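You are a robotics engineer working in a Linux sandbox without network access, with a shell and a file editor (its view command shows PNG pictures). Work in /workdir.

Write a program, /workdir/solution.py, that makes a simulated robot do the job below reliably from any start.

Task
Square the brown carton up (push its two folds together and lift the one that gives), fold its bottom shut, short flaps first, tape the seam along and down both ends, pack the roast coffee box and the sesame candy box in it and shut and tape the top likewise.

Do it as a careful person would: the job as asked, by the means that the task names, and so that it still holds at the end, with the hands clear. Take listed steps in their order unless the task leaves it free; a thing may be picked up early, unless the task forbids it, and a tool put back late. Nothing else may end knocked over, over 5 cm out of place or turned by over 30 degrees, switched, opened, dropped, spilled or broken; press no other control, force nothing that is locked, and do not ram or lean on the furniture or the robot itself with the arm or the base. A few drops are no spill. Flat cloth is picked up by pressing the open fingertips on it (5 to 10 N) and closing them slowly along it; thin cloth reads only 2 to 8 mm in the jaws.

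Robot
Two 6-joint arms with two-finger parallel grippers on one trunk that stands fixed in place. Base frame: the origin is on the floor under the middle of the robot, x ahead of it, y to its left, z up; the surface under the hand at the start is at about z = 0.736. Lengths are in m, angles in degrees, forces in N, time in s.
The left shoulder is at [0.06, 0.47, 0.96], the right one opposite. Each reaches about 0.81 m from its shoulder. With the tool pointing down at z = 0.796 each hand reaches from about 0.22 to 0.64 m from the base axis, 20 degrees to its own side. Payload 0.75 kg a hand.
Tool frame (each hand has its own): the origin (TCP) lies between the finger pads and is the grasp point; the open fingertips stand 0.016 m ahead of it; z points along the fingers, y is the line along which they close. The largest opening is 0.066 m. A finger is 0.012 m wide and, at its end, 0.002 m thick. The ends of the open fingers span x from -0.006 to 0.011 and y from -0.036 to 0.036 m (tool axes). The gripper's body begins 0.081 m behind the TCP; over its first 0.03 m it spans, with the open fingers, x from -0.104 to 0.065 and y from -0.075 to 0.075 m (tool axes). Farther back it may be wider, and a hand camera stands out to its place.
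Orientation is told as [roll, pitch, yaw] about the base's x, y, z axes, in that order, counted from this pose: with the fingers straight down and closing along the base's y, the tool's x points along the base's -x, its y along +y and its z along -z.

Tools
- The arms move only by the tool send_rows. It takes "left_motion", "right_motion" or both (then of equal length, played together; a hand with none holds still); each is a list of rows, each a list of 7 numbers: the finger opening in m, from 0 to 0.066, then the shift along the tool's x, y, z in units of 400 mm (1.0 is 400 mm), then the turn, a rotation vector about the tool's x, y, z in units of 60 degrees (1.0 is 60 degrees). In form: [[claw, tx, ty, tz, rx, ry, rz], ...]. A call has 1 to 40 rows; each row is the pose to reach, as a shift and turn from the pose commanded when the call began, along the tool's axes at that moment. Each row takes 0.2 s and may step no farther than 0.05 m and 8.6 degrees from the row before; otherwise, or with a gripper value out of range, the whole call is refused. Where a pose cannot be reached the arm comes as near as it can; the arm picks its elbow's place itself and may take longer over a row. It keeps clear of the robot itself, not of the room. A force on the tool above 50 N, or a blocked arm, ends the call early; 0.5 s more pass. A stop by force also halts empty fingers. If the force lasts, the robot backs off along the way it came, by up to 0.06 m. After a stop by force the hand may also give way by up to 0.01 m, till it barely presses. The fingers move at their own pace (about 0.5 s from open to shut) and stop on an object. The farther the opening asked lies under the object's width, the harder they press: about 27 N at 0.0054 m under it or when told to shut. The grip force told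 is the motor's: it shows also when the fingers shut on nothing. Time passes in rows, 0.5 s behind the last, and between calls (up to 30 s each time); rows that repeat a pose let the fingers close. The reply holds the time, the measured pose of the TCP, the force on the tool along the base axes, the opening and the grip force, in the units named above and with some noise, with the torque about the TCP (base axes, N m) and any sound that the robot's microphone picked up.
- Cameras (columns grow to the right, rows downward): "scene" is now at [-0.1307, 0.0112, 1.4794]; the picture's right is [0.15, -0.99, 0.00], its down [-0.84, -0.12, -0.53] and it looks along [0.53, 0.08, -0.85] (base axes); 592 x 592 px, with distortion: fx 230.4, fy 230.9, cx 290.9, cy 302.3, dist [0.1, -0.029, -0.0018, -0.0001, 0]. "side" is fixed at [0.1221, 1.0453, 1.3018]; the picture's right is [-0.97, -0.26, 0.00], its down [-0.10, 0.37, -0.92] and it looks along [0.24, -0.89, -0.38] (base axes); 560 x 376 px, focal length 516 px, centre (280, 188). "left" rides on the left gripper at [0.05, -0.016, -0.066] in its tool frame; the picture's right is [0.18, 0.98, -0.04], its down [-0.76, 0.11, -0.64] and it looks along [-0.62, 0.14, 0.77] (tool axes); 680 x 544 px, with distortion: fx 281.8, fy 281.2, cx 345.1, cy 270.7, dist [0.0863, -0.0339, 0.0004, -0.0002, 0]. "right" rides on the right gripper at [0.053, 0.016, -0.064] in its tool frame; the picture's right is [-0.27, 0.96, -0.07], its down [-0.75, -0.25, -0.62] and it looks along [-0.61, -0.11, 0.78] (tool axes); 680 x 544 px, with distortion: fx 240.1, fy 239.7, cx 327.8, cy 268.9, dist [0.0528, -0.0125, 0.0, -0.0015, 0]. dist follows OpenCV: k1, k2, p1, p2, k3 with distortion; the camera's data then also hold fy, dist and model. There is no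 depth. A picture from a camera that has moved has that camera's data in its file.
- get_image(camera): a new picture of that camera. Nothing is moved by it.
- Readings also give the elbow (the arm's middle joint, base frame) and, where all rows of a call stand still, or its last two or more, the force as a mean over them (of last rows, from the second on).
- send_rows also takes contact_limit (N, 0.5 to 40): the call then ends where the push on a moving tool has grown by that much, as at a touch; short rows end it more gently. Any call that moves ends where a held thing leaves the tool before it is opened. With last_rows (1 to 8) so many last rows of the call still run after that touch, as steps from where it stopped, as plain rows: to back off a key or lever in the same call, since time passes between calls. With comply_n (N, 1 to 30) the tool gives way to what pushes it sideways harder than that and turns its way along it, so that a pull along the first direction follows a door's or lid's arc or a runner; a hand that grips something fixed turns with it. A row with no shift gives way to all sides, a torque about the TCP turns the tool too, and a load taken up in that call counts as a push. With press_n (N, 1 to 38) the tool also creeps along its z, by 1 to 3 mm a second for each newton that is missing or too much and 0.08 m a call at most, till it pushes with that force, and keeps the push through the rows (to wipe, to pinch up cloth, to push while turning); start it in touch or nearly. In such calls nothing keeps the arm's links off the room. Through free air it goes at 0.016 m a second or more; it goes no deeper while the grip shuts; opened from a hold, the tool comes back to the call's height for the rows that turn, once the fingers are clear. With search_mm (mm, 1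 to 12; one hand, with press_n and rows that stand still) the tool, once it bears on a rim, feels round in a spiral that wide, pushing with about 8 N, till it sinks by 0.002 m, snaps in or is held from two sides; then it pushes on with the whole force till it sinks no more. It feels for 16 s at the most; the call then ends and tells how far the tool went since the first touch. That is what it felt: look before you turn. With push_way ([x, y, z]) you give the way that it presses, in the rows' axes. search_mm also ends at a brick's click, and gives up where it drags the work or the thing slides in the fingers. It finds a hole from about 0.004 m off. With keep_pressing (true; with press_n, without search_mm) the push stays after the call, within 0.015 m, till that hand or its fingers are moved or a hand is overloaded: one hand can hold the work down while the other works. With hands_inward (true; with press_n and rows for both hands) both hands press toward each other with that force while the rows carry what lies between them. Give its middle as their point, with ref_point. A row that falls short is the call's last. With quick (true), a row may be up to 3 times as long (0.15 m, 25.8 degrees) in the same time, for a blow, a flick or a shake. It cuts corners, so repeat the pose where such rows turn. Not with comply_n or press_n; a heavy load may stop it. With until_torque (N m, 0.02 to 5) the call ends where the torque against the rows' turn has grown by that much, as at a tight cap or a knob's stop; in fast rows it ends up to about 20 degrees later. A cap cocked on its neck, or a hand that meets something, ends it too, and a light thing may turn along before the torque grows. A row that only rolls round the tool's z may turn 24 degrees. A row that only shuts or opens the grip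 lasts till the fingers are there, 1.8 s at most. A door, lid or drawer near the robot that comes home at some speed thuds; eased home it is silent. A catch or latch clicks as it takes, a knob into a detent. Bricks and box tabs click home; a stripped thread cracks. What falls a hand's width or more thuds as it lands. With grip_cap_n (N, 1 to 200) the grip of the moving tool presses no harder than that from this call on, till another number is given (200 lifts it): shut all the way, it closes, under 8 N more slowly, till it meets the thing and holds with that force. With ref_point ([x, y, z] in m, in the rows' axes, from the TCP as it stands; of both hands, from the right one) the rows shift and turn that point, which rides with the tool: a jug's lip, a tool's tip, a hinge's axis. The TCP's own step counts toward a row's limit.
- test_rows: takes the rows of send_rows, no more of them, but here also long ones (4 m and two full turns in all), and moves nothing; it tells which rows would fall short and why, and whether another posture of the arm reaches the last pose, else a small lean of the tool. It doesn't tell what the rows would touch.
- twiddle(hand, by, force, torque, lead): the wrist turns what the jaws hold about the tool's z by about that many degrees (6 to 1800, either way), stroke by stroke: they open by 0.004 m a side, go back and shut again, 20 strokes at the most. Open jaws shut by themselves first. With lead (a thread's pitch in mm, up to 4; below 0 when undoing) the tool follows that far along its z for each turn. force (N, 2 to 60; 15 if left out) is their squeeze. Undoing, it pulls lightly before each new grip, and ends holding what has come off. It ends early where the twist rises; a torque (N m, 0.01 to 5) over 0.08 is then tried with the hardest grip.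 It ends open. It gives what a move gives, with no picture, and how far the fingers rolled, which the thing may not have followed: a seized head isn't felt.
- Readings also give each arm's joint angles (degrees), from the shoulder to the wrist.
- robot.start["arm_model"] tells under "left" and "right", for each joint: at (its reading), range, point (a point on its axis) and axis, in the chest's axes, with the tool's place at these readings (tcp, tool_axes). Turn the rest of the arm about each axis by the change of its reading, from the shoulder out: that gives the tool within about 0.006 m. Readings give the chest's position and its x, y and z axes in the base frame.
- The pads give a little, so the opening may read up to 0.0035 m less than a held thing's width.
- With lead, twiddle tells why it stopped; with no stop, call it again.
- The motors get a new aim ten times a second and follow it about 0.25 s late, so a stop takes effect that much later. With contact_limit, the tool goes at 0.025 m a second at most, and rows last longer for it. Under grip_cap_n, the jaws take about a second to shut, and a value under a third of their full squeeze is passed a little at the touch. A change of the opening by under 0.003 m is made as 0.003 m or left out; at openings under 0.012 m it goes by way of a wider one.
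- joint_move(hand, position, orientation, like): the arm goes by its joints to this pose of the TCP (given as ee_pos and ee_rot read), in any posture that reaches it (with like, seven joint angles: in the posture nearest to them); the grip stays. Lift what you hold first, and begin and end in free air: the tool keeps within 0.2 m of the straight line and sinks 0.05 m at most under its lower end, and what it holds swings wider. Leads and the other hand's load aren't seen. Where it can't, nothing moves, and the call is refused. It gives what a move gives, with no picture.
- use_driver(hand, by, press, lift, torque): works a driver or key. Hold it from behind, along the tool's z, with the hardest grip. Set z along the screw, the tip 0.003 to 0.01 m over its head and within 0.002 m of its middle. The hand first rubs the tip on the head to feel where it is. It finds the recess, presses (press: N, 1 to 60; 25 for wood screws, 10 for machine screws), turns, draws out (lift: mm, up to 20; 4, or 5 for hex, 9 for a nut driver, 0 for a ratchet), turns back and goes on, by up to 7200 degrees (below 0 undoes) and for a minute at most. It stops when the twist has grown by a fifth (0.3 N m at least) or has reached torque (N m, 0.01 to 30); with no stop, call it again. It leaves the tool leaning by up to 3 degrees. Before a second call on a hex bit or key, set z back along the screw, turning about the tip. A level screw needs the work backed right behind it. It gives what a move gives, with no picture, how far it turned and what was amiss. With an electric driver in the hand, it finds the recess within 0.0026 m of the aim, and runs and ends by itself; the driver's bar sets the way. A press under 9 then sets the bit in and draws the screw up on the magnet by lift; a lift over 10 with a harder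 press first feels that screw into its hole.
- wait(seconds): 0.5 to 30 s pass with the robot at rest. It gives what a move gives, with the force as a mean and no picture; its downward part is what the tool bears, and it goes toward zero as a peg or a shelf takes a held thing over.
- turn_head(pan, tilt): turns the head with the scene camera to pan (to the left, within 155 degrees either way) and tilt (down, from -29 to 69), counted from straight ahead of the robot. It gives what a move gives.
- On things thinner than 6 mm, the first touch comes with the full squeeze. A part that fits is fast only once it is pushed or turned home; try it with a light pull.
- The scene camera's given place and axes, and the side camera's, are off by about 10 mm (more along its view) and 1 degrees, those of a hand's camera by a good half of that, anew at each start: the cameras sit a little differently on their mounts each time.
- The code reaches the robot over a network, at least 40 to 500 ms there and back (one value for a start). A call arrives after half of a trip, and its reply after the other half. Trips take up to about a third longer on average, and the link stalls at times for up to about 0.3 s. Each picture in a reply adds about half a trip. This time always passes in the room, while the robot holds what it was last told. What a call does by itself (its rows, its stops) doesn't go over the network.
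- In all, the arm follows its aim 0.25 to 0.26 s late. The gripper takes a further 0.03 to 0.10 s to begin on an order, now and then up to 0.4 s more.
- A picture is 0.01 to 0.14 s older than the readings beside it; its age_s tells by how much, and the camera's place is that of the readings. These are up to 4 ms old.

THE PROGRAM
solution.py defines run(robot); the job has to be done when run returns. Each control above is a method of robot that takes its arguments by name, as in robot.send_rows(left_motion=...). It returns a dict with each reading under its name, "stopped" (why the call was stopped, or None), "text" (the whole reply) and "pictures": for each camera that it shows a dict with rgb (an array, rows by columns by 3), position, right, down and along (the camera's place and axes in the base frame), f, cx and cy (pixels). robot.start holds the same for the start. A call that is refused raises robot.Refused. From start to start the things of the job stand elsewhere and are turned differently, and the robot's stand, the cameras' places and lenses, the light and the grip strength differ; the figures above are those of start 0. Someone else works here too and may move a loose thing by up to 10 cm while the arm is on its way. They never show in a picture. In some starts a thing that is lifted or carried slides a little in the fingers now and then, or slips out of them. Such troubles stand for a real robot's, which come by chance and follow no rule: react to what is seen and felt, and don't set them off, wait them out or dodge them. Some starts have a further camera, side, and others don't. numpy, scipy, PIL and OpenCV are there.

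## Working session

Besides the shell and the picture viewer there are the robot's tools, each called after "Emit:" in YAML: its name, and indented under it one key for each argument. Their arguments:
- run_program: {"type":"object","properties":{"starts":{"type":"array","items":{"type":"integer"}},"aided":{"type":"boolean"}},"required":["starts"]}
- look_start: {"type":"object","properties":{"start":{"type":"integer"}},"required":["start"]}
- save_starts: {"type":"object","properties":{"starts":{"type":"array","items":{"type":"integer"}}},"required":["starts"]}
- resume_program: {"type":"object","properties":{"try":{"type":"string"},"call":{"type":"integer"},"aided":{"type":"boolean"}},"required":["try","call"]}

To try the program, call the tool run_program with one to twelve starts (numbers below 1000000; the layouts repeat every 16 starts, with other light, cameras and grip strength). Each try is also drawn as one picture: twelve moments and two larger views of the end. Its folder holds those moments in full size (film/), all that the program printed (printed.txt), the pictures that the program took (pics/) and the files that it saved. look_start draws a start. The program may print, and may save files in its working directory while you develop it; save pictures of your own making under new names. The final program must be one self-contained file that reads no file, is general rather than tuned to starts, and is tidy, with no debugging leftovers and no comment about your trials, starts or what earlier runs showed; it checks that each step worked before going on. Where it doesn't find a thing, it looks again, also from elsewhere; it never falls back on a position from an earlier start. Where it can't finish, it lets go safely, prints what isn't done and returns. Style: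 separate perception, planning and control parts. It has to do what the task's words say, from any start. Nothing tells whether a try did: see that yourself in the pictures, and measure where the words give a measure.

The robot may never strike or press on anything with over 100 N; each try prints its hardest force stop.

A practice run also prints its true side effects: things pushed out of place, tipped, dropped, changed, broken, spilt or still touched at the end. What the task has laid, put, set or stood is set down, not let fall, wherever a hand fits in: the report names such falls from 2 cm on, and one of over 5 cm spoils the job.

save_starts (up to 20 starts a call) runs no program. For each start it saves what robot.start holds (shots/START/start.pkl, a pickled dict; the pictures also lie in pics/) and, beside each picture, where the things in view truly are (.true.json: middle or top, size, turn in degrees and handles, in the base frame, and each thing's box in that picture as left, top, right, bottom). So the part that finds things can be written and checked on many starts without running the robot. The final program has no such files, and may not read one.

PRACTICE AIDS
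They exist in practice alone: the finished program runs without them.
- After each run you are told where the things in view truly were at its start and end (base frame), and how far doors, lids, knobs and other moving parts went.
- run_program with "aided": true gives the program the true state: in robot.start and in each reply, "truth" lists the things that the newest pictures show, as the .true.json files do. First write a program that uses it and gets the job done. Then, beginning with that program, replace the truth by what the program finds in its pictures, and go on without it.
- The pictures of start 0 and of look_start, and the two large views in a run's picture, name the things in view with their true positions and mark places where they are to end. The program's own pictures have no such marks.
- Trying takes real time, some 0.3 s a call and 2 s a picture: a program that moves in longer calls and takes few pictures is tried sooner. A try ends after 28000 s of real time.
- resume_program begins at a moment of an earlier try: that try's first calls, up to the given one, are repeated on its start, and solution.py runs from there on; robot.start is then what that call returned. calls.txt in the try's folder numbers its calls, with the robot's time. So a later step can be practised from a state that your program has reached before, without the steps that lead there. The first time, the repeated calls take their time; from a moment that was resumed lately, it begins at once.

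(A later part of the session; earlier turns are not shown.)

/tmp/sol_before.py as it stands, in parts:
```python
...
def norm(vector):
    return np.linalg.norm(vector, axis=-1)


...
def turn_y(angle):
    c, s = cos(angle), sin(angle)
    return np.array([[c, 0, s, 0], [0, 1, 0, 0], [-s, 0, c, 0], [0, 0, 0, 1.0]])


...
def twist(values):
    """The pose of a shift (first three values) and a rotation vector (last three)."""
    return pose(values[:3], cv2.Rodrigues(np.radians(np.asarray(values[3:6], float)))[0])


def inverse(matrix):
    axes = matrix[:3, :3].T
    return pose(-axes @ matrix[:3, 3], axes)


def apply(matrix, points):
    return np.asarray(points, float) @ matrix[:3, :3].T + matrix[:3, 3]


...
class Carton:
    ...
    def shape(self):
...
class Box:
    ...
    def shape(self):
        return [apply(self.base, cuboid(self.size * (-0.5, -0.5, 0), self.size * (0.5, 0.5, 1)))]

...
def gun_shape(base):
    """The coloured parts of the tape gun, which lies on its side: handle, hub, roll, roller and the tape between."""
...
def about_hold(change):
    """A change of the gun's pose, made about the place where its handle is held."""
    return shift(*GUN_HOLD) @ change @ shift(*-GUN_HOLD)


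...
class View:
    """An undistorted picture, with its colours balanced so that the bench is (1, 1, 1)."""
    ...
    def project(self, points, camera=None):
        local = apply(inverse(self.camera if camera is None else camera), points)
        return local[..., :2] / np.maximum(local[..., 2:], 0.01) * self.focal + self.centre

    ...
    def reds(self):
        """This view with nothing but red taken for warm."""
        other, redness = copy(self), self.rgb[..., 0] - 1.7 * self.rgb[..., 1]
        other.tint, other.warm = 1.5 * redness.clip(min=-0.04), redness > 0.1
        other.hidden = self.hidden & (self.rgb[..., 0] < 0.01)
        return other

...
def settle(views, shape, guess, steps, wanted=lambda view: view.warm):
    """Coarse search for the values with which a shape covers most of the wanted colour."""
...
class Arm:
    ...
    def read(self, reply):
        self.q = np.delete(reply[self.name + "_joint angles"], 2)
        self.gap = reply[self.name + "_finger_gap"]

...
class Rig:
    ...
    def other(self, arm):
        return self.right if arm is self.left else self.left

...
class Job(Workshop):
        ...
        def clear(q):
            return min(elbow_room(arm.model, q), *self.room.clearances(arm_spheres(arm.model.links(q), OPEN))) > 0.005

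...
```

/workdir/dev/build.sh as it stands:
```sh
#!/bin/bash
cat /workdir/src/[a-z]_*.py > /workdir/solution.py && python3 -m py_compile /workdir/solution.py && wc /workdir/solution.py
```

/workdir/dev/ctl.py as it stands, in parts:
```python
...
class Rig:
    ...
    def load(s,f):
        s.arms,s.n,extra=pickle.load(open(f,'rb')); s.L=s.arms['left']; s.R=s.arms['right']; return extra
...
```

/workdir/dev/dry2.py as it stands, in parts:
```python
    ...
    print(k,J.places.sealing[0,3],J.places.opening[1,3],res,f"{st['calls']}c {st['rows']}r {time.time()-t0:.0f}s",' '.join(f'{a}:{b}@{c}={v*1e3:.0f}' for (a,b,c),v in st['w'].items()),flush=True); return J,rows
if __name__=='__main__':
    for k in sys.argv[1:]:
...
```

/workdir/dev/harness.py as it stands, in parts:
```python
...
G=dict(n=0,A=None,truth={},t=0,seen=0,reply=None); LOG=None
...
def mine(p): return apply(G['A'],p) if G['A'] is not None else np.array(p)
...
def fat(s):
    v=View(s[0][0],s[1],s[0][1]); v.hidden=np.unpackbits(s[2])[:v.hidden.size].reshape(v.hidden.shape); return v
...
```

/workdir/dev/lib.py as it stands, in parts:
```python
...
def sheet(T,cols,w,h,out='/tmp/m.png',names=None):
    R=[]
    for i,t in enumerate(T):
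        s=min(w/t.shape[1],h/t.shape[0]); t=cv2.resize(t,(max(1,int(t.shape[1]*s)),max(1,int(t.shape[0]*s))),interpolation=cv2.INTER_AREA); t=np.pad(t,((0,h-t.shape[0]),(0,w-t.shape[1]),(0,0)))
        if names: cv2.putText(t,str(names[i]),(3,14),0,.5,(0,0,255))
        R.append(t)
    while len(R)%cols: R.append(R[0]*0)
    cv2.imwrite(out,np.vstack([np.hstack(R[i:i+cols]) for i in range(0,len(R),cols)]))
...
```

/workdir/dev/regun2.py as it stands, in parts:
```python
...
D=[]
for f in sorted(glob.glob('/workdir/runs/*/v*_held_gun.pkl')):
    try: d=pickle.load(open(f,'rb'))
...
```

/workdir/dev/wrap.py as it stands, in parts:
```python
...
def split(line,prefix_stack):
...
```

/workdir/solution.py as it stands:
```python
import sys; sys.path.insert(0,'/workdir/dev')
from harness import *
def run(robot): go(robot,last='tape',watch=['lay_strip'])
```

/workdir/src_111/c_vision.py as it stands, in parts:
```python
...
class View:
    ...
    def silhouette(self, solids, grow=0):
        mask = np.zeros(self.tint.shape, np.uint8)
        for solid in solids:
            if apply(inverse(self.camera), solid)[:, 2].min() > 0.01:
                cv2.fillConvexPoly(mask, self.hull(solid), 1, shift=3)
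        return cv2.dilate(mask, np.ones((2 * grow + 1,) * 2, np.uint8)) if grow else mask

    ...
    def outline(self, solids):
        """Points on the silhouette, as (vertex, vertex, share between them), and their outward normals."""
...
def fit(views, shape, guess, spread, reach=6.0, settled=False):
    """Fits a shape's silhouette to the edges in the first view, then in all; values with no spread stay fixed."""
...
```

```bash
cd /workdir; grep -n -A17 "^def find_held_gun" src/c_vision.py; grep -A26 "^def find_gun" src/c_vision.py; sed -n '/^class View/,/^class Plan/p' src/c_vision.py; sed -n 12,20p src/b_shapes.py; grep -A12 "^def gun_shape" src/b_shapes.py; ls runs/*/v*held_gun.pkl | wc -l; ls dev/*.py | tr '\n' ' '
```

```text
341:def find_held_gun(views, guess):
342-    """The base of the gun in the hand, where it may have slid and swung between the fingers, or None."""
343-    def base(change):
344-        return guess @ about_hold(twist(change))
345-
346-    def shape(change):
347-        return gun_shape(base(change))[:2]
348-
349-    views = [view.reds() for view in views]
350-    result = fit(views, shape, np.zeros(6), (0.005, 0.001, 0.002, 0.7, 5, 0.7), 4)
351-    if not result.good:
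352-        start = settle(views, shape, np.zeros(6), (0.008, 0, 0.004, 0, 6, 0))
353-        result = max(result, fit(views, shape, start, (0.008, 0.001, 0.004, 1, 6, 1), 4),
354-                     key=lambda result: result.support)
355-    return base(result.values) if result.support > 0.4 else None
356-
357-
358-def taped_share(view, rim, points):
def find_gun(views, bench, last=None):
    """The base of the tape gun lying on the bench, or None; it is sought by its colours, and where it was last."""
    first = views[0]
    red = first.warm & (first.warmth > 0.6) & (first.hue > 0.7)
    orange = first.warm & (first.warmth > 1.0) & (first.hue < 0.62)

    def radius(x, y):
        return np.hypot(x - ROLL[0], y - ROLL[1])

    def handle(x, y):
        return (np.abs(x + 0.088) < 0.065) & (np.abs(y + 0.0175) < 0.012)

    def shape(values):
        return gun_shape(placed(values))

    layers = [(first.votes(red), lambda x, y: (radius(x, y) < 0.033) | handle(x, y)),
              (first.votes(orange), lambda x, y: np.abs(radius(x, y) - 0.048) < 0.007)]
    x, y, angle = Plan(first, bench + 0.05).match(layers, range(-180, 180, 8))
    starts = [settle([first], shape, (x, y, bench, angle), (0.01, 0.01, 0, 5))]
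    if last is not None:
        starts.append((*last[:2, 3], bench, heading(last)))
    best = max((fit(views, shape, start, (0.02, 0.02, 0, 5), 4) for start in starts),
               key=lambda result: result.good * result.points)
    return placed(best.values) if best.good else None


def find_held_gun(views, guess):
class View:
    """An undistorted picture, with its colours balanced so that the bench is (1, 1, 1)."""

    def __init__(self, picture, camera, white=None):
        self.camera = camera
        self.focal = np.array([picture["f"], picture.get("fy", picture["f"])])
        self.centre = np.array([picture["cx"], picture["cy"]])
        lens = np.eye(3)
        lens[:2] = np.c_[np.diag(self.focal), self.centre]
        raw = cv2.undistort(np.asarray(picture["rgb"], np.float32), lens,
                            np.array(picture.get("dist", np.zeros(5)), float))
        self.white = self.bench_colour(raw, white)
        self.rgb = raw / self.white.astype(np.float32)
        self.tint = self.rgb[..., 0] - self.rgb[..., 2]
        red, green, blue = cv2.split(cv2.GaussianBlur(self.rgb, (0, 0), 0.8) + 0.02)
        self.warmth = np.log(red / blue)
        self.hue = (red - green) / np.maximum(red - blue, 0.02)
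        self.warm = (red - blue > 0.19) & (self.warmth > 0.22)
        self.hidden = ((red < 0.38) & ~self.warm).astype(np.uint8)

    def bench_colour(self, raw, white):
        """The bench is the least warm of the large bright areas; a known cast helps to pick it out."""
        x, y = np.mgrid[0.3:0.7:0.01, -0.55:0.4:0.01]
        pixels = self.project(np.c_[x.ravel(), y.ravel(), np.full(x.size, BENCH_HEIGHT)])
        colours = np.stack([sample(raw[..., c], pixels) for c in range(3)], axis=1)
        colours = colours[colours.min(axis=1) > 30]
        if white is not None:
            colours = colours[np.ptp(np.log(colours / white), axis=1) < 0.12]
        if len(colours) < 20:
            return np.full(3, 170.0) if white is None else white
        colours = colours[colours.sum(axis=1) > 0.65 * np.percentile(colours.sum(axis=1), 85)]
        warmth = colours[:, 0] / colours[:, 2]
        return np.median(colours[warmth <= 1.12 * np.percentile(warmth, 15)], axis=0)

    def project(self, points, camera=None):
        local = apply(inverse(self.camera if camera is None else camera), points)
        return local[..., :2] / np.maximum(local[..., 2:], 0.01) * self.focal + self.centre

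    def hull(self, solid):
        return cv2.convexHull(np.round(self.project(solid).clip(-3000, 3000) * 8).astype(np.int32))

    def silhouette(self, solids, grow=0):
        mask = np.zeros(self.tint.shape, np.uint8)
        for solid in solids:
            if apply(inverse(self.camera), solid)[:, 2].min() > 0.01:
                cv2.fillConvexPoly(mask, self.hull(solid), 1, shift=3)
        return cv2.dilate(mask, np.ones((2 * grow + 1,) * 2, np.uint8)) if grow else mask

    def hide(self, spheres):
        """Marks where the robot's arms and its deck may stand in front of things."""
        behind_deck = self.camera[0, 3] < DECK_EDGE
        mask = self.silhouette([cuboid((0.1, -0.6, DECK_TOP), (DECK_EDGE + 0.03, 0.6, DECK_TOP))] * int(behind_deck))
        local = apply(inverse(self.camera), spheres[:, :3])
        for centre, point, radius in zip(self.project(spheres[:, :3]), local, spheres[:, 3]):
            if point[2] > 0.15:
                cv2.circle(mask, (int(centre[0]), int(centre[1])), int(radius * self.focal[0] / point[2] + 1), 1, -1)
        self.hidden |= mask & ~self.warm

    def without(self, solids):
        """This view with other things taken for mere obstacles to it."""
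        other, mask = copy(self), self.silhouette(solids, 1)
        other.hidden, other.warm = self.hidden | mask, self.warm & (mask == 0)
        return other

    def reds(self):
        """This view with nothing but red taken for warm."""
        other, redness = copy(self), self.rgb[..., 0] - 1.7 * self.rgb[..., 1]
        other.tint, other.warm = 1.5 * redness.clip(min=-0.04), redness > 0.1
        other.hidden = self.hidden & (self.rgb[..., 0] < 0.01)
        return other

    def creams(self):
        """This view with cream, which may be so bright that it looks white, taken for warm; from close by, fully so."""
        close = self.camera[2, 3] - BENCH_HEIGHT < 0.6
        other, green = copy(self), cv2.GaussianBlur(self.rgb[..., 1], (0, 0), 0.8)
        glare = np.maximum(1.5 * (green - 1.17), 10 * (green - 1.02).clip(0, 0.15) * self.warmth.clip(0, 0.1))
        other.tint = 2 * (self.warmth + glare).clip(-0.05, 0.22) if close else self.tint + glare
        other.warm = (self.warmth + glare > 0.16) & (other.tint > 0.19) & (self.hidden == 0)
        return other

    def votes(self, wanted):
        """+1 where a thing may be, -1 where it cannot, 0 where the view is blocked."""
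        return np.where(wanted, 1.0, self.hidden - 1.0).astype(np.float32)

    def cover(self, votes, solids):
        """The votes that a shape collects."""
        mask = self.silhouette(solids)
        x, y, w, h = cv2.boundingRect(mask)
        return float((votes[y:y + h, x:x + w] * mask[y:y + h, x:x + w]).sum())

    def outline(self, solids):
        """Points on the silhouette, as (vertex, vertex, share between them), and their outward normals."""
        first, second, share, normals, count = [], [], [], [], 0
        corners = [self.project(solid) for solid in solids]
        spacing = np.clip(np.ptp(np.vstack(corners), axis=0).max() / 45, 2, 8)
        for pixels in corners:
            ring = cv2.convexHull(pixels.astype(np.float32), returnPoints=False)[:, 0]
            for i, j in zip(ring, np.roll(ring, -1)):
                edge = pixels[j] - pixels[i]
                n = int(min(norm(edge), 1500) / spacing + 0.4)
                first += [count + i] * n
                second += [count + j] * n
                share += [(k + 0.5) / n for k in range(n)]
                normals += [unit((edge[1], -edge[0]))] * n
            count += len(pixels)
        marks, normals = np.c_[first, second, share], np.reshape(normals, (-1, 2))
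        outside = self.project(marked_points(solids, marks)) + 2.5 * normals
        free = sample(self.silhouette(solids), outside, outside=1.0) < 0.1
        return marks[free], normals[free]

    def edges(self, solids, reach):
        """Looks across the silhouette for the step from warm to grey; also tells how much of it is in view."""
        marks, normals = self.outline(solids)
        pixels = self.project(marked_points(solids, marks))
        steps = np.arange(-reach - 3, reach + 3.1, 0.5)
        line = pixels[:, None] + steps[:, None] * normals[:, None]
        sideways = (normals[:, ::-1] * (1, -1))[:, None]
        profile = sum(sample(self.tint, line + side * sideways) for side in (-1, 0, 1)) / 3
        fall = -gaussian_filter1d(profile, 1.6, axis=1, order=1, mode="nearest")
        possible = (np.roll(profile, -5, axis=1) < 0.15 + 0.3 * profile) & (np.abs(steps) <= reach)
        best = np.argmax(fall * possible * np.exp(-0.7 * (steps / reach) ** 2), axis=1)
        rows = np.arange(len(best))
        before, peak, after = (fall[rows, np.clip(best + k, 0, len(steps) - 1)] for k in (-1, 0, 1))
        offset = steps[best] + 0.25 * ((after - before) / np.maximum(2 * peak - before - after, 1e-6)).clip(-2, 2)
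        found = pixels + offset[:, None] * normals
        in_view = sample(self.hidden, pixels + 2.5 * normals, outside=1.0) < 0.3
        good = possible[rows, best] & (peak > 0.014) & (np.abs(offset) < reach)
        for out in (2.0, 3.5):
            good &= sample(self.hidden, found + out * normals, outside=1.0) < 0.3
        return Edges(marks[good], normals[good], found[good], int((in_view | good).sum()))


def marked_points(solids, marks):
    vertices = np.vstack(solids)
    share = marks[:, 2:]
    return vertices[marks[:, 0].astype(int)] * (1 - share) + vertices[marks[:, 1].astype(int)] * share


@dataclass
class Edges:
    marks: np.ndarray
    normals: np.ndarray
    pixels: np.ndarray
    in_view: int

    def misfit(self, view, solids, camera=None):
        return ((view.project(marked_points(solids, self.marks), camera) - self.pixels) * self.normals).sum(axis=1)


@dataclass
class Fit:
    values: np.ndarray
    support: float
    points: int

    @property
    def good(self):
        return self.support > 0.5 and self.points >= 12


def soften(misfit, scale):
    """Residuals whose squares grow only slowly for outliers."""
    return np.sign(misfit) * np.sqrt(np.log1p((misfit / scale) ** 2))


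def settle(views, shape, guess, steps, wanted=lambda view: view.warm):
    """Coarse search for the values with which a shape covers most of the wanted colour."""
    votes = [view.votes(wanted(view)) for view in views]

    def score(values):
        solids = shape(values)
        return sum(view.cover(its_votes, solids) for view, its_votes in zip(views, votes))

    values, steps = np.array(guess, float), np.array(steps, float)
    best, random = score(values), np.random.default_rng(0)
    for scale in (1, 0.5, 0.25, 0.12):
        moves = np.r_[np.diag(steps)[steps > 0], 0.7 * steps * random.normal(size=(4, len(steps)))] * scale
        for _ in range(4):
            before = best
            for move in np.r_[moves, -moves]:
                best, values = max((best, values), (score(values + move), values + move), key=lambda pair: pair[0])
            if best == before:
                break
    return values


def fit(views, shape, guess, spread, reach=6.0, settled=False):
    """Fits a shape's silhouette to the edges in the first view, then in all; values with no spread stay fixed."""
    guess, spread = np.array(guess, float), np.array(spread, float)
    basis = np.diag(spread)[spread > 0]
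    state = np.zeros(len(basis))
    rounds = [[reach], [0.7 * reach], [3.0], [2.0]]
    if len(views) > 1:
        rounds = [[reach] + [30.0] * (len(views) - 1)] if settled else rounds
        rounds += [[2.0] + [span] * (len(views) - 1) for span in (22.0, 12.0, 7.0, 4.0, 3.0)]
    for spans in rounds:
        edges = [view.edges(shape(guess + state @ basis), span) for view, span in zip(views, spans)]

        def misfits(state):
            solids = shape(guess + state @ basis)
            return np.concatenate([edge.misfit(view, solids) / span for view, edge, span in zip(views, edges, spans)])

        state = least_squares(lambda s: np.r_[soften(misfits(s), 1 / 3), s], state, max_nfev=12).x
    near = int((np.abs(misfits(state)) < 0.65).sum())
    return Fit(guess + state @ basis, near / max(sum(edge.in_view for edge in edges), 1), near)


class Plan:
SIDE = WIDTH / 2 + CARD

BOX_SIZES = {"sesame candy box": (0.111, 0.050, 0.040), "roast coffee box": (0.121, 0.052, 0.060)}

ROLLER, ROLLER_RADIUS = np.array([0.1405, -0.0515, 0.0315]), 0.0122
ROLL, ROLL_RADIUS, HUB_RADIUS = np.array([0.0355, 0.009, 0.0315]), 0.054, 0.0365
TAPE_WIDTH = 0.048
GUN_HOLD, GUN_MIDDLE, GUN_WEIGHT = np.array([-0.044, -0.017, 0.022]), np.array([0.005, 0, 0.027]), 4.1

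def gun_shape(base):
    """The coloured parts of the tape gun, which lies on its side: handle, hub, roll, roller and the tape between."""
    handle = np.vstack([cuboid((-0.154, -0.0277, 0.012) + bevel, (-0.023, -0.0063, 0.0466) - bevel)
                        for bevel in 0.0035 * (1 - np.eye(3))])
    roll, roller = cylinder(ROLL, ROLL_RADIUS, TAPE_WIDTH), cylinder(ROLLER, ROLLER_RADIUS, TAPE_WIDTH, 12)
    hub = cylinder(ROLL + 0.025 * Z, HUB_RADIUS, 0.001)
    return [apply(base, part) for part in (handle, hub, roll, roller, np.r_[roller[[7, 19]], roll[[1, 25]]])]


def about_hold(change):
    """A change of the gun's pose, made about the place where its handle is held."""
    return shift(*GUN_HOLD) @ change @ shift(*-GUN_HOLD)

145
dev/_a.py dev/a_geometry.py dev/allstarts.py dev/ba.py dev/boxcand.py dev/calstudy.py dev/cam.py dev/coll.py dev/ctl.py dev/dry.py dev/dry2.py dev/ed.py dev/edgestat.py dev/ends.py dev/fin.py dev/fine.py dev/fitmodel.py dev/fitmodel2.py dev/fitsag.py dev/gunswing.py dev/handview.py dev/harness.py dev/inside.py dev/kin.py dev/lib.py dev/mkcal.py dev/mont.py dev/reachmap.py dev/rebox.py dev/rebox2.py dev/rec.py dev/recarton.py dev/regun.py dev/regun2.py dev/regun3.py dev/roller.py dev/seal.py dev/steps.py dev/stiff.py dev/strips.py dev/t_cal.py dev/t_cal2.py dev/t_grasp.py dev/t_gun.py dev/t_lay.py dev/t_occ.py dev/t_spot.py dev/t_stand.py dev/wl.py dev/wrap.py dev/x_recal.py 
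```

View /workdir/runs/113_start214/v368_held_gun.png

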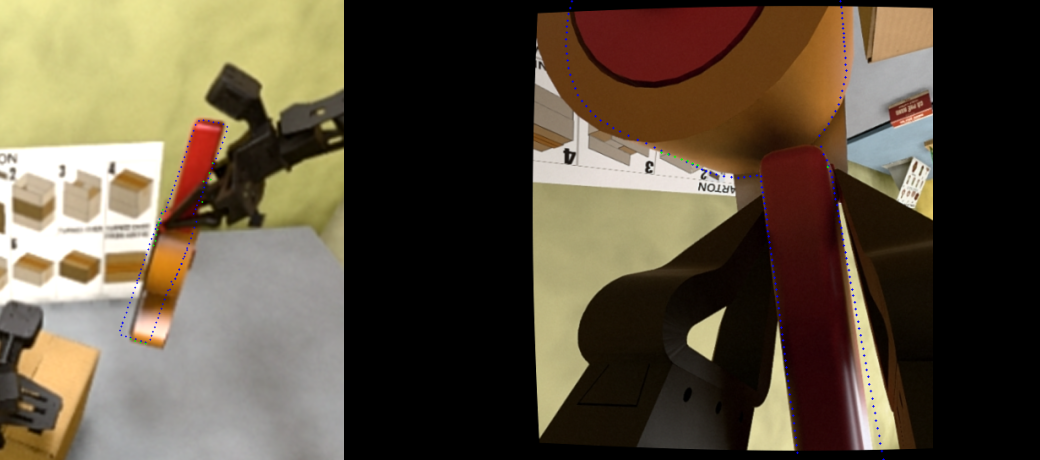

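```bash
cd /workdir/dev; cat regun3.py; sed -n 1,30p lib.py; cat > /tmp/a.py <<'E'
import sys; sys.path.insert(0,'/workdir/dev')
from harness import *
d=pickle.load(open('/workdir/runs/113_start214/v368_held_gun.pkl','rb'))
T=[]
for i,s in enumerate(d['views']):
    v=fat(s); r=v.reds(); print(v.white)
    for im in (r.tint*400+60, v.tint*200+60, r.hidden*255):
        im=np.clip(im,0,255).astype(np.uint8)
        if i==0:
            u,w=v.project(d['tools'][1][:3,3]).astype(int); im=im[max(w-50,0):w+70,u-70:u+70]
        T.append(cv2.cvtColor(im,cv2.COLOR_GRAY2BGR))
sheet(T,3,400,330)
E
python3 /tmp/a.py
```

```text
from harness import *
import glob
n=0
for f in sorted(sum((glob.glob('/workdir/runs/%s*/v[0-9][0-9][0-9]_gun.pkl'%a) for a in sys.argv[1:]),[])):
    d=pickle.load(open(f,'rb')); G['A']=d['A']; t=d['truth'].get('red tape gun')
    if not t: continue
    V=[fat(s).without(d['things']) for s in d['views']]
    for name,vs in (('all',V),('hand',V[1:])):
        if not vs: continue
        LAST.clear(); r=find_gun(vs,d['bench']); n+=1
        e=None if r is None else mm(apply(r,(-.094,-.017,.029))-mine(t['handles'][0]))
        if e is None or norm(e)>10 or LAST[-1].support<.7: print(f[14:-8],name,e,[round(x.support,2) for x in LAST])
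print(n)
"""loads src/* into one namespace, with true file names in tracebacks"""
import glob as _g,pickle,json,sys,time
for _f in sorted(_g.glob('/workdir/src/[a-z]_*.py')): exec(compile(open(_f).read(),_f,'exec'))
np.set_printoptions(precision=3,suppress=True,linewidth=200)
def truth(k):
    return {t['name']:t for j in(k%16,k%16+16) for f in sorted(_g.glob(f'/workdir/shots/{j}/pics/*.true.json')) for t in json.load(open(f))['things']}
def start(k): return pickle.load(open(f'/workdir/shots/{k}/start.pkl','rb'))
def draw(view,shapes,zoom=3,pad=25,box=None):
    im=cv2.resize((view.rgb[...,::-1]*170).clip(0,255).astype(np.uint8),None,fx=zoom,fy=zoom,interpolation=cv2.INTER_CUBIC); A=[]
    for solids in shapes:
        m,n=view.outline(solids); P=view.project(marked_points(solids,m)); A.append(P); e=view.edges(solids,2.5)
        for p in P: cv2.circle(im,tuple(((p+.5)*zoom).astype(int).tolist()),1,(255,0,0),-1)
        for p in e.pixels: cv2.circle(im,tuple(((p+.5)*zoom).astype(int).tolist()),1,(0,255,0),-1)
    A=np.vstack(A+[np.zeros((0,2))])
    if box is None and not len(A): return im
    x0,y0,x1,y1=(np.array(box if box is not None else np.r_[A.min(0)-pad,A.max(0)+pad]).clip(0)*zoom).astype(int); return im[y0:y1,x0:x1]
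def sheet(T,cols,w,h,out='/tmp/m.png',names=None):
    R=[]
    for i,t in enumerate(T):
        s=min(w/t.shape[1],h/t.shape[0]); t=cv2.resize(t,(max(1,int(t.shape[1]*s)),max(1,int(t.shape[0]*s))),interpolation=cv2.INTER_AREA); t=np.pad(t,((0,h-t.shape[0]),(0,w-t.shape[1]),(0,0)))
        if names: cv2.putText(t,str(names[i]),(3,14),0,.5,(0,0,255))
        R.append(t)
    while len(R)%cols: R.append(R[0]*0)
    cv2.imwrite(out,np.vstack([np.hstack(R[i:i+cols]) for i in range(0,len(R),cols)]))
_fit=fit; LAST=[]
def fit(*a,**k):
    r=_fit(*a,**k); LAST.append(r); return r
def old(run,name):
    p=pickle.load(open(f'/workdir/runs/{run:03d}_start1/shot_{name}.pkl','rb')); v=View(p,told_camera(p)); v.hide(np.zeros((0,4))); v.truth={t['name']:t for t in p['truth']}; return v

[130.871 124.848 121.617]
[166.922 156.911 151.071]
```

View /tmp/m.png

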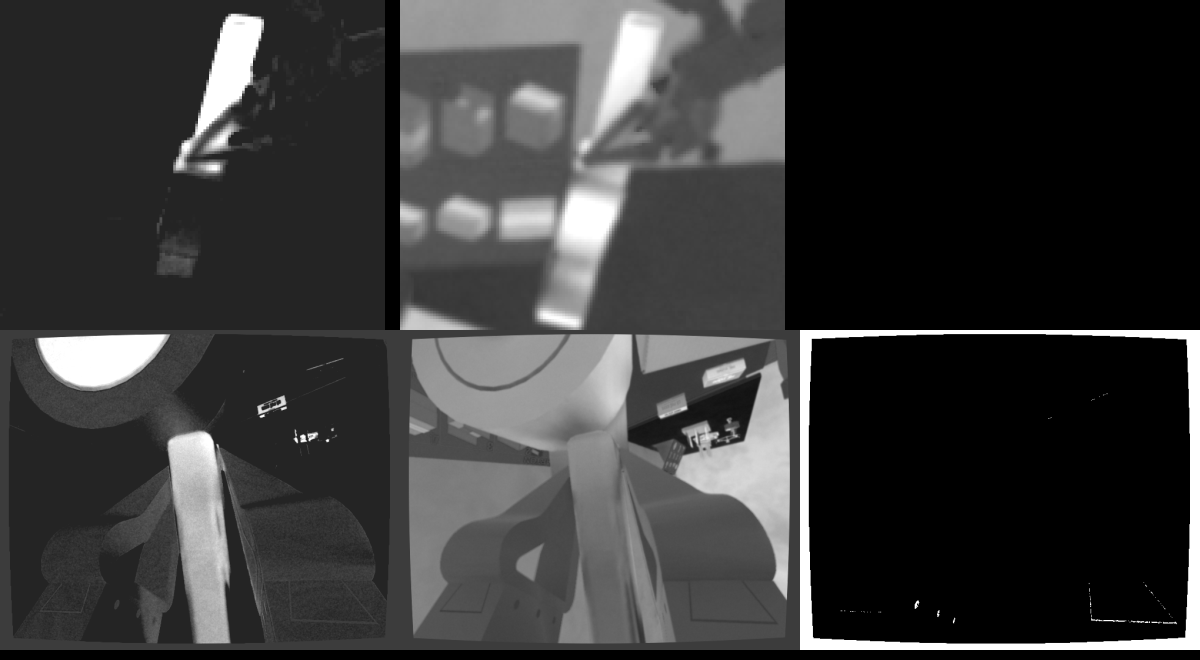

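```bash
cd /workdir/dev; cat > held.py <<'E'
"""held gun fit against the truth, on saved samples"""
from harness import *
import glob
def samples(first=88):
    for f in sorted(glob.glob('/workdir/runs/*/v*_held_gun.pkl')):
        if int(f[14:17])<first: continue
        try: d=pickle.load(open(f,'rb'))
        except Exception as e: continue
        t=d['truth'].get('red tape gun')
        if not t: continue
        G['A']=d['A']; yield f[14:-13].replace('start',''),[fat(s) for s in d['views']],d['tools'][1]@inverse(about_hold(turn_y(-4))@GUN_GRIP),(mine(t['centre']),mine(t['handles'][0]))
def error(r,t):
    a,b=apply(r,(0,0,.029)),apply(r,(-.094,-.017,.029)); A,B=t
    R=Rotation.align_vectors([A-B],[a-b])[0].as_matrix()
    return (apply(r,ROLLER)-(A+R@(apply(r,ROLLER)-a)))@r[:3,:3]*1e3
def study(finders,show=9,**k):
    E={n:[] for n in finders}
    for name,V,guess,t in samples(**k):
        out=[];bad=False
        for n,f in finders.items():
            LAST.clear(); r=f(V,guess)
            e=np.full(3,np.nan) if r is None else error(r,t); E[n].append(e); bad|=n!='guess' and not norm(e)<show
            out.append(f'{n} {e.round()} {[round(x.support,2) for x in LAST]}')
        if bad: print(name,*out)
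    for n,e in E.items(): e=np.array(e); print(n,len(e),'none',np.isnan(e[:,0]).sum(),'mean',np.nanmean(e,0),'sd',np.nanstd(e,0),'max',np.nanmax(abs(e),0))
if __name__=='__main__': study(dict(guess=lambda V,g:g,now=find_held_gun))
E
time python3 held.py
```

```text
092_44/v365 guess [ 3. -0. -1.] [] now [ 2.  4. -8.] [0.61]
094_48/v296 guess [-3. -0.  6.] [] now [ 3.  1. -9.] [0.63]
094_48/v560 guess [-3. -0.  2.] [] now [ 2.  2. -9.] [0.59]
094_62/v293 guess [-2. -3. 11.] [] now [ 0.  1. -9.] [0.54]
094_62/v565 guess [-2. -4. 13.] [] now [ -0.   1. -10.] [0.54]
110_91/v367 guess [  1.  -1. -13.] [] now [  6.   5. -22.] [0.51]
113_214/v368 guess [  1.   2. -12.] [] now [  7.  12. -21.] [0.48, 0.49]
113_214/v406 guess [ -1.   3. -13.] [] now [ 1.  8. -9.] [0.5, 0.5]
guess 105 none 0 mean [ 0.257 -0.886 -5.224] sd [2.081 1.724 9.497] max [ 8.57   5.592 21.893]
now 105 none 0 mean [ 1.014  0.574 -4.709] sd [1.886 2.319 3.289] max [ 8.872 12.264 22.201]
real	0m25.009s
user	0m24.225s
sys	0m0.816s
```

```bash
cd /workdir/dev; grep -n "reds()" ../src/*.py; cat > /tmp/a.py <<'E'
import sys; sys.path.insert(0,'/workdir/dev')
from held import *
o=View.outline
View.parts=None
View.outline=lambda s,solids:o(s,solids[:s.parts])
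def vivid(v,k=2.0):
    w=copy(v); t=v.rgb[...,0]-k*v.rgb[...,2]; w.tint=t.clip(min=-.04); w.warm=t>.1; w.hidden=v.hidden&(v.rgb[...,0]<.01); return w
def red(v): r=v.reds(); r.parts=2; return r
def make(views,spread=(0.005, 0.001, 0.002, 0.7, 5, 0.7),reach=6):
    def f(V,guess):
        base=lambda c:guess@about_hold(twist(c)); shape=lambda c:gun_shape(base(c)); W=views(V)
        s=settle(W[:1],shape,np.zeros(6),(0,0,0,0,3,0))
        return base(fit(W,shape,s,spread,4).values)
    return f
study(dict(A=make(lambda V:[vivid(V[0]),red(V[1])]),B=make(lambda V:[V[0],red(V[1])]),C=make(lambda V:[vivid(V[0]),red(V[1]),vivid(V[1])]),D=make(lambda V:[vivid(V[0])]),E=make(lambda V:[vivid(V[0],1.6),red(V[1])])),show=10)
E
time python3 /tmp/a.py | tail -30
```

```text
../src/c_vision.py:349:    views = [view.reds() for view in views]
092_44/v633 A [ 3.  5. -6.] [0.64] B [ 1.  3. -5.] [0.66] C [ 3.  4. -5.] [0.63] D [ 2.  6. -9.] [0.6] E [ 3.  4. -5.] [0.65]
092_50/v553 A [ 1.  3. -5.] [0.63] B [2. 2. 2.] [0.71] C [ 1.  1. -5.] [0.64] D [ 7.  5. -6.] [0.75] E [ 1.  2. -4.] [0.64]
092_53/v305 A [ 1.  1. -4.] [0.7] B [ 1.  1. -3.] [0.71] C [ 1.  2. -4.] [0.72] D [ 5.  7. -7.] [0.66] E [ 1.  1. -4.] [0.76]
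092_54/v293 A [ 1.  1. -7.] [0.64] B [ 0.  1. -4.] [0.7] C [ 1.  0. -8.] [0.64] D [  3.   6. -12.] [0.65] E [ 1.  2. -7.] [0.7]
092_55/v327 A [ 1. -0. -4.] [0.66] B [ 1. -1. -3.] [0.72] C [ 1. -0. -5.] [0.67] D [  5.   6. -10.] [0.68] E [ 1. -0. -4.] [0.7]
092_55/v632 A [ 1. -1. -4.] [0.68] B [ 1. -2. -3.] [0.71] C [ 1. -1. -4.] [0.68] D [ 4.  4. -9.] [0.56] E [ 1. -1. -4.] [0.7]
094_48/v296 A [ 1.  1. -9.] [0.64] B [ 2. -0. -2.] [0.7] C [ 1.  1. -8.] [0.7] D [ 6.  5. -8.] [0.69] E [ 1.  1. -8.] [0.65]
094_48/v560 A [ 2. -0. -6.] [0.65] B [ 2. -0. -3.] [0.72] C [ 1.  1. -9.] [0.7] D [ 7.  4. -8.] [0.62] E [ 2. -0. -5.] [0.68]
094_59/v307 A [  2.  -2. -33.] [0.25] B [-2.  1.  2.] [0.26] C [ 10.   2. -33.] [0.27] D [  2.   1. -32.] [0.24] E [  7.   3. -37.] [0.22]
094_59/v571 A [ 1.  1. -7.] [0.57] B [ 1. -0. -3.] [0.69] C [ 0.  1. -7.] [0.62] D [ 4.  6. -7.] [0.63] E [ 0.  1. -7.] [0.55]
094_60/v488 A [-1.  1. -9.] [0.74] B [-1. -0. -6.] [0.78] C [  0.   1. -10.] [0.75] D [  2.   5. -13.] [0.7] E [-1.  0. -8.] [0.78]
094_63/v352 A [ 1.  4. -8.] [0.69] B [ 1.  4. -7.] [0.64] C [ 1.  4. -8.] [0.7] D [ 3.  7. -8.] [0.7] E [ 1.  4. -8.] [0.68]
094_63/v639 A [ 1. -0. -9.] [0.73] B [ 1. -1. -8.] [0.69] C [ 1. -1. -9.] [0.73] D [  2.   4. -11.] [0.7] E [ 1. -0. -9.] [0.75]
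094_67/v298 A [-1.  4. -5.] [0.68] B [-1.  2. -3.] [0.67] C [ 0.  3. -7.] [0.7] D [ 4.  7. -9.] [0.76] E [-1.  4. -5.] [0.69]
094_67/v573 A [-0.  4. -4.] [0.69] B [-1.  3. -3.] [0.73] C [ 0.  4. -6.] [0.7] D [ 3.  8. -7.] [0.68] E [-1.  5. -4.] [0.7]
102_74/v565 A [ 1.  1. -5.] [0.68] B [ 1. -0. -2.] [0.75] C [ 1.  1. -5.] [0.66] D [  3.   3. -10.] [0.66] E [ 1.  1. -5.] [0.74]
102_77/v297 A [ 1.  4. -5.] [0.68] B [ 1.  3. -5.] [0.75] C [ 1.  4. -5.] [0.66] D [ 2.  6. -8.] [0.64] E [ 1.  4. -5.] [0.72]
102_78/v566 A [-1.  0. -8.] [0.63] B [-1. -2. -5.] [0.73] C [  0.  -1. -10.] [0.64] D [  4.   5. -12.] [0.65] E [-1. -0. -7.] [0.67]
102_79/v558 A [-0.  1. -3.] [0.73] B [-0.  1. -2.] [0.82] C [-0.  1. -4.] [0.7] D [ 1.  5. -9.] [0.68] E [-0.  1. -3.] [0.77]
110_82/v645 A [ 1.  0. -6.] [0.72] B [ 1. -1. -5.] [0.78] C [ 1. -1. -5.] [0.68] D [  2.   2. -10.] [0.66] E [ 1. -0. -5.] [0.75]
110_91/v658 A [-1.  2. -6.] [0.7] B [-1.  0. -4.] [0.79] C [-1.  2. -6.] [0.69] D [ 4.  6. -9.] [0.61] E [-1.  1. -5.] [0.75]
110_93/v310 A [ 3.  1. -6.] [0.73] B [ 4.  2. -6.] [0.75] C [ 3.  3. -7.] [0.74] D [  3.   7. -10.] [0.66] E [ 3.  1. -6.] [0.77]
110_93/v613 A [ 2.  1. -6.] [0.65] B [ 2.  1. -5.] [0.77] C [ 3.  1. -7.] [0.67] D [  2.   5. -12.] [0.59] E [ 2.  1. -5.] [0.69]
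110_94/v368 A [-1.  1. -6.] [0.72] B [-1. -1. -3.] [0.69] C [-1. -0. -6.] [0.68] D [ 4.  5. -9.] [0.73] E [-1.  0. -6.] [0.74]
113_214/v406 A [-1.  5. -7.] [0.61] B [1. 4. 1.] [0.69] C [-0.  5. -6.] [0.59] D [ 4.  8. -6.] [0.75] E [-2.  4. -6.] [0.65]
A 105 none 0 mean [ 0.345  0.64  -5.028] sd [1.486 1.988 3.326] max [ 5.035  5.372 32.826]
B 105 none 0 mean [-0.081 -0.357 -2.407] sd [1.716 2.039 1.991] max [6.27  5.939 7.65 ]
C 105 none 0 mean [ 0.633  0.589 -5.384] sd [1.522 1.848 3.579] max [10.303  5.336 33.458]
D 105 none 0 mean [ 2.427  3.925 -7.118] sd [1.724 1.853 3.508] max [ 7.384  8.055 31.605]
E 105 none 0 mean [ 0.183  0.455 -4.593] sd [1.65  1.946 3.616] max [ 7.229  4.7   37.244]
real	1m49.688s
user	1m49.394s
sys	0m0.889s
```

```bash
cd /workdir/dev; cat > /tmp/a.py <<'E'
import sys; sys.path.insert(0,'/workdir/dev')
from held import *
o=View.outline
View.parts=None
View.outline=lambda s,solids:o(s,solids[:s.parts])
def red(v): r=v.reds(); r.parts=2; return r
SUP=[]
def new(V,guess):
    base=lambda c:guess@about_hold(twist(c)); shape=lambda c:gun_shape(base(c)); R=[red(v) for v in V]
    s=settle(R,lambda c:shape(c)[:2],np.zeros(6),(0.008, 0, 0.004, 0, 6, 0))
    r=max((fit([V[0],R[1]],shape,x,(0.005, 0.001, 0.002, 0.7, 5, 0.7),4) for x in (np.zeros(6),s)),key=lambda r:r.support); SUP.append(r.support)
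    return base(r.values) if r.support>.4 else None
def pert(f):
    rng=np.random.default_rng(1)
    return lambda V,g:f(V,g@about_hold(twist(rng.uniform(-1,1,6)*(.008,0,.004,0,9,0))))
if sys.argv[1]=='0': study(dict(N=new),show=9); print(np.sort(SUP)[:10])
else: study(dict(P=pert(new),O=pert(find_held_gun)),show=13)
E
python3 /tmp/a.py 0 > /tmp/o0 & python3 /tmp/a.py 1 > /tmp/o1; wait; tail -20 /tmp/o0; tail -30 /tmp/o1
```

```text
110_87/v722 N [-7. -6. -2.] [0.62, 0.65]
N 105 none 0 mean [-0.102 -0.392 -2.435] sd [1.818 2.043 1.958] max [7.021 5.942 7.663]
[0.551 0.579 0.581 0.584 0.594 0.595 0.604 0.605 0.607 0.614]
092_44/v633 P [ 1.  3. -5.] [0.68, 0.66] O [ 13.   4. -10.] [0.51]
110_91/v367 P [-1. -1. -3.] [0.75, 0.75] O [  6.   5. -22.] [0.51]
113_214/v368 P [1. 4. 1.] [0.71, 0.7] O [  1.  10. -12.] [0.54]
113_214/v406 P [1. 4. 1.] [0.7, 0.69] O [  6.  12. -20.] [0.49, 0.49]
P 105 none 0 mean [-0.109 -0.399 -2.424] sd [1.83  2.056 1.965] max [7.445 5.878 7.668]
O 105 none 0 mean [ 1.421  0.542 -4.71 ] sd [2.692 2.451 3.345] max [13.13  12.499 22.206]
```

```bash
cd /workdir; python3 - <<'E'
p='src/c_vision.py'; s=open(p).read()
def sub(a,b):
    global s
    assert s.count(a)==1,(a,s.count(a)); s=s.replace(a,b)
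sub("""        self.hidden = ((red < 0.38) & ~self.warm).astype(np.uint8)
""","""        self.hidden = ((red < 0.38) & ~self.warm).astype(np.uint8)
        self.parts = slice(None)
""")
sub('''    def reds(self):
        """This view with nothing but red taken for warm."""''','''    def reds(self, parts):
        """This view with nothing but red taken for warm, so that it shows only these parts of a shape."""''')
sub("""        other.hidden = self.hidden & (self.rgb[..., 0] < 0.01)
""","""        other.hidden, other.parts = self.hidden & (self.rgb[..., 0] < 0.01), parts
""")
sub("""        mask = self.silhouette(solids)
        x, y, w, h""","""        mask = self.silhouette(solids[self.parts])
        x, y, w, h""")
sub("marks, normals = self.outline(solids)\n","marks, normals = self.outline(solids[self.parts])\n")
a=s.index("        return gun_shape(base(change))[:2]"); b=s.index("def taped_share")
s=s[:a]+'''        return gun_shape(base(change))

    reds = [view.reds(GUN_RED_PARTS) for view in views]
    starts = np.zeros(6), settle(reds, shape, np.zeros(6), (0.008, 0, 0.004, 0, 6, 0))
    best = max((fit(views[:1] + reds[1:], shape, start, (0.005, 0.001, 0.002, 0.7, 5, 0.7), 4) for start in starts),
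               key=lambda result: result.support)
    return base(best.values) if best.support > 0.4 else None


'''+s[b:]
open(p,'w').write(s)
p='src/b_shapes.py'; s=open(p).read()
sub("TAPE_WIDTH = 0.048\n","TAPE_WIDTH = 0.048\nGUN_RED_PARTS = slice(2)\n"); open(p,'w').write(s)
E
cd dev; python3 held.py; python3 - <<'E'
import re,glob,numpy as np,collections
D=collections.defaultdict(list)
for f in glob.glob('/workdir/runs/110_*/log.txt'):
    for l in open(f):
        m=re.search(r'lay_strip:(\d+).*nose\[([^\]]*)\]',l)
        if m: D[int(m[1])].append(list(map(int,m[2].split())))
for k in sorted(D): a=np.array(D[k]); print(k,len(a),a.mean(0).round(),a.std(0).round(1),a[:,1].min(),a[:,1].max())
E
```

```text
110_87/v722 guess [  0.  -5. -13.] [] now [-7. -6. -2.] [0.62, 0.65]
guess 105 none 0 mean [ 0.257 -0.886 -5.224] sd [2.081 1.724 9.497] max [ 8.57   5.592 21.893]
now 105 none 0 mean [-0.102 -0.392 -2.435] sd [1.818 2.043 1.958] max [7.021 5.942 7.663]
702 50 [143. -40. -32.] [ 3.4 39.8 11.7] -81 2
704 25 [126.  -3. -44.] [1.  0.8 1.1] -4 -1
706 28 [117.   0. -44.] [5.3 2.2 1. ] -2 6
712 24 [117.   1. -16.] [4.7 1.9 1.1] -3 7
715 93 [109.   7.   5.] [7.7 3.3 6. ] -1 15
719 24 [80.  9. 13.] [1.3 1.4 2.4] 6 12
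724 24 [74.  6. 13.] [1.2 1.4 2.4] 3 9
725 24 [54.  2. 13.] [1.1 1.2 2.1] 0 4
726 24 [16.  2. 13.] [1.5 1.3 2.3] -1 5
734 72 [-71.  -0.  12.] [31.2  1.4  2.3] -4 2
737 120 [-117.    1.    2.] [8.1 2.5 6.7] -6 5
740 24 [-123.    0.  -21.] [2.1 1.4 1.6] -3 3
742 24 [-119.    0.  -33.] [4.5 1.1 1.1] -2 2
745 38 [-120.   -1.  -36.] [5.1 1.  0.8] -3 1
751 24 [-161.  -40.   40.] [1.5 1.8 1.4] -44 -38
```

```bash
cd /workdir; dev/build.sh; cp -r src src_114; python3 -m pyflakes solution.py 2>&1 | head; awk 'length>120' solution.py | wc -l
```

```text
  2644  14359 125069 /workdir/solution.py
python3.13: No module named pyflakes
0
```

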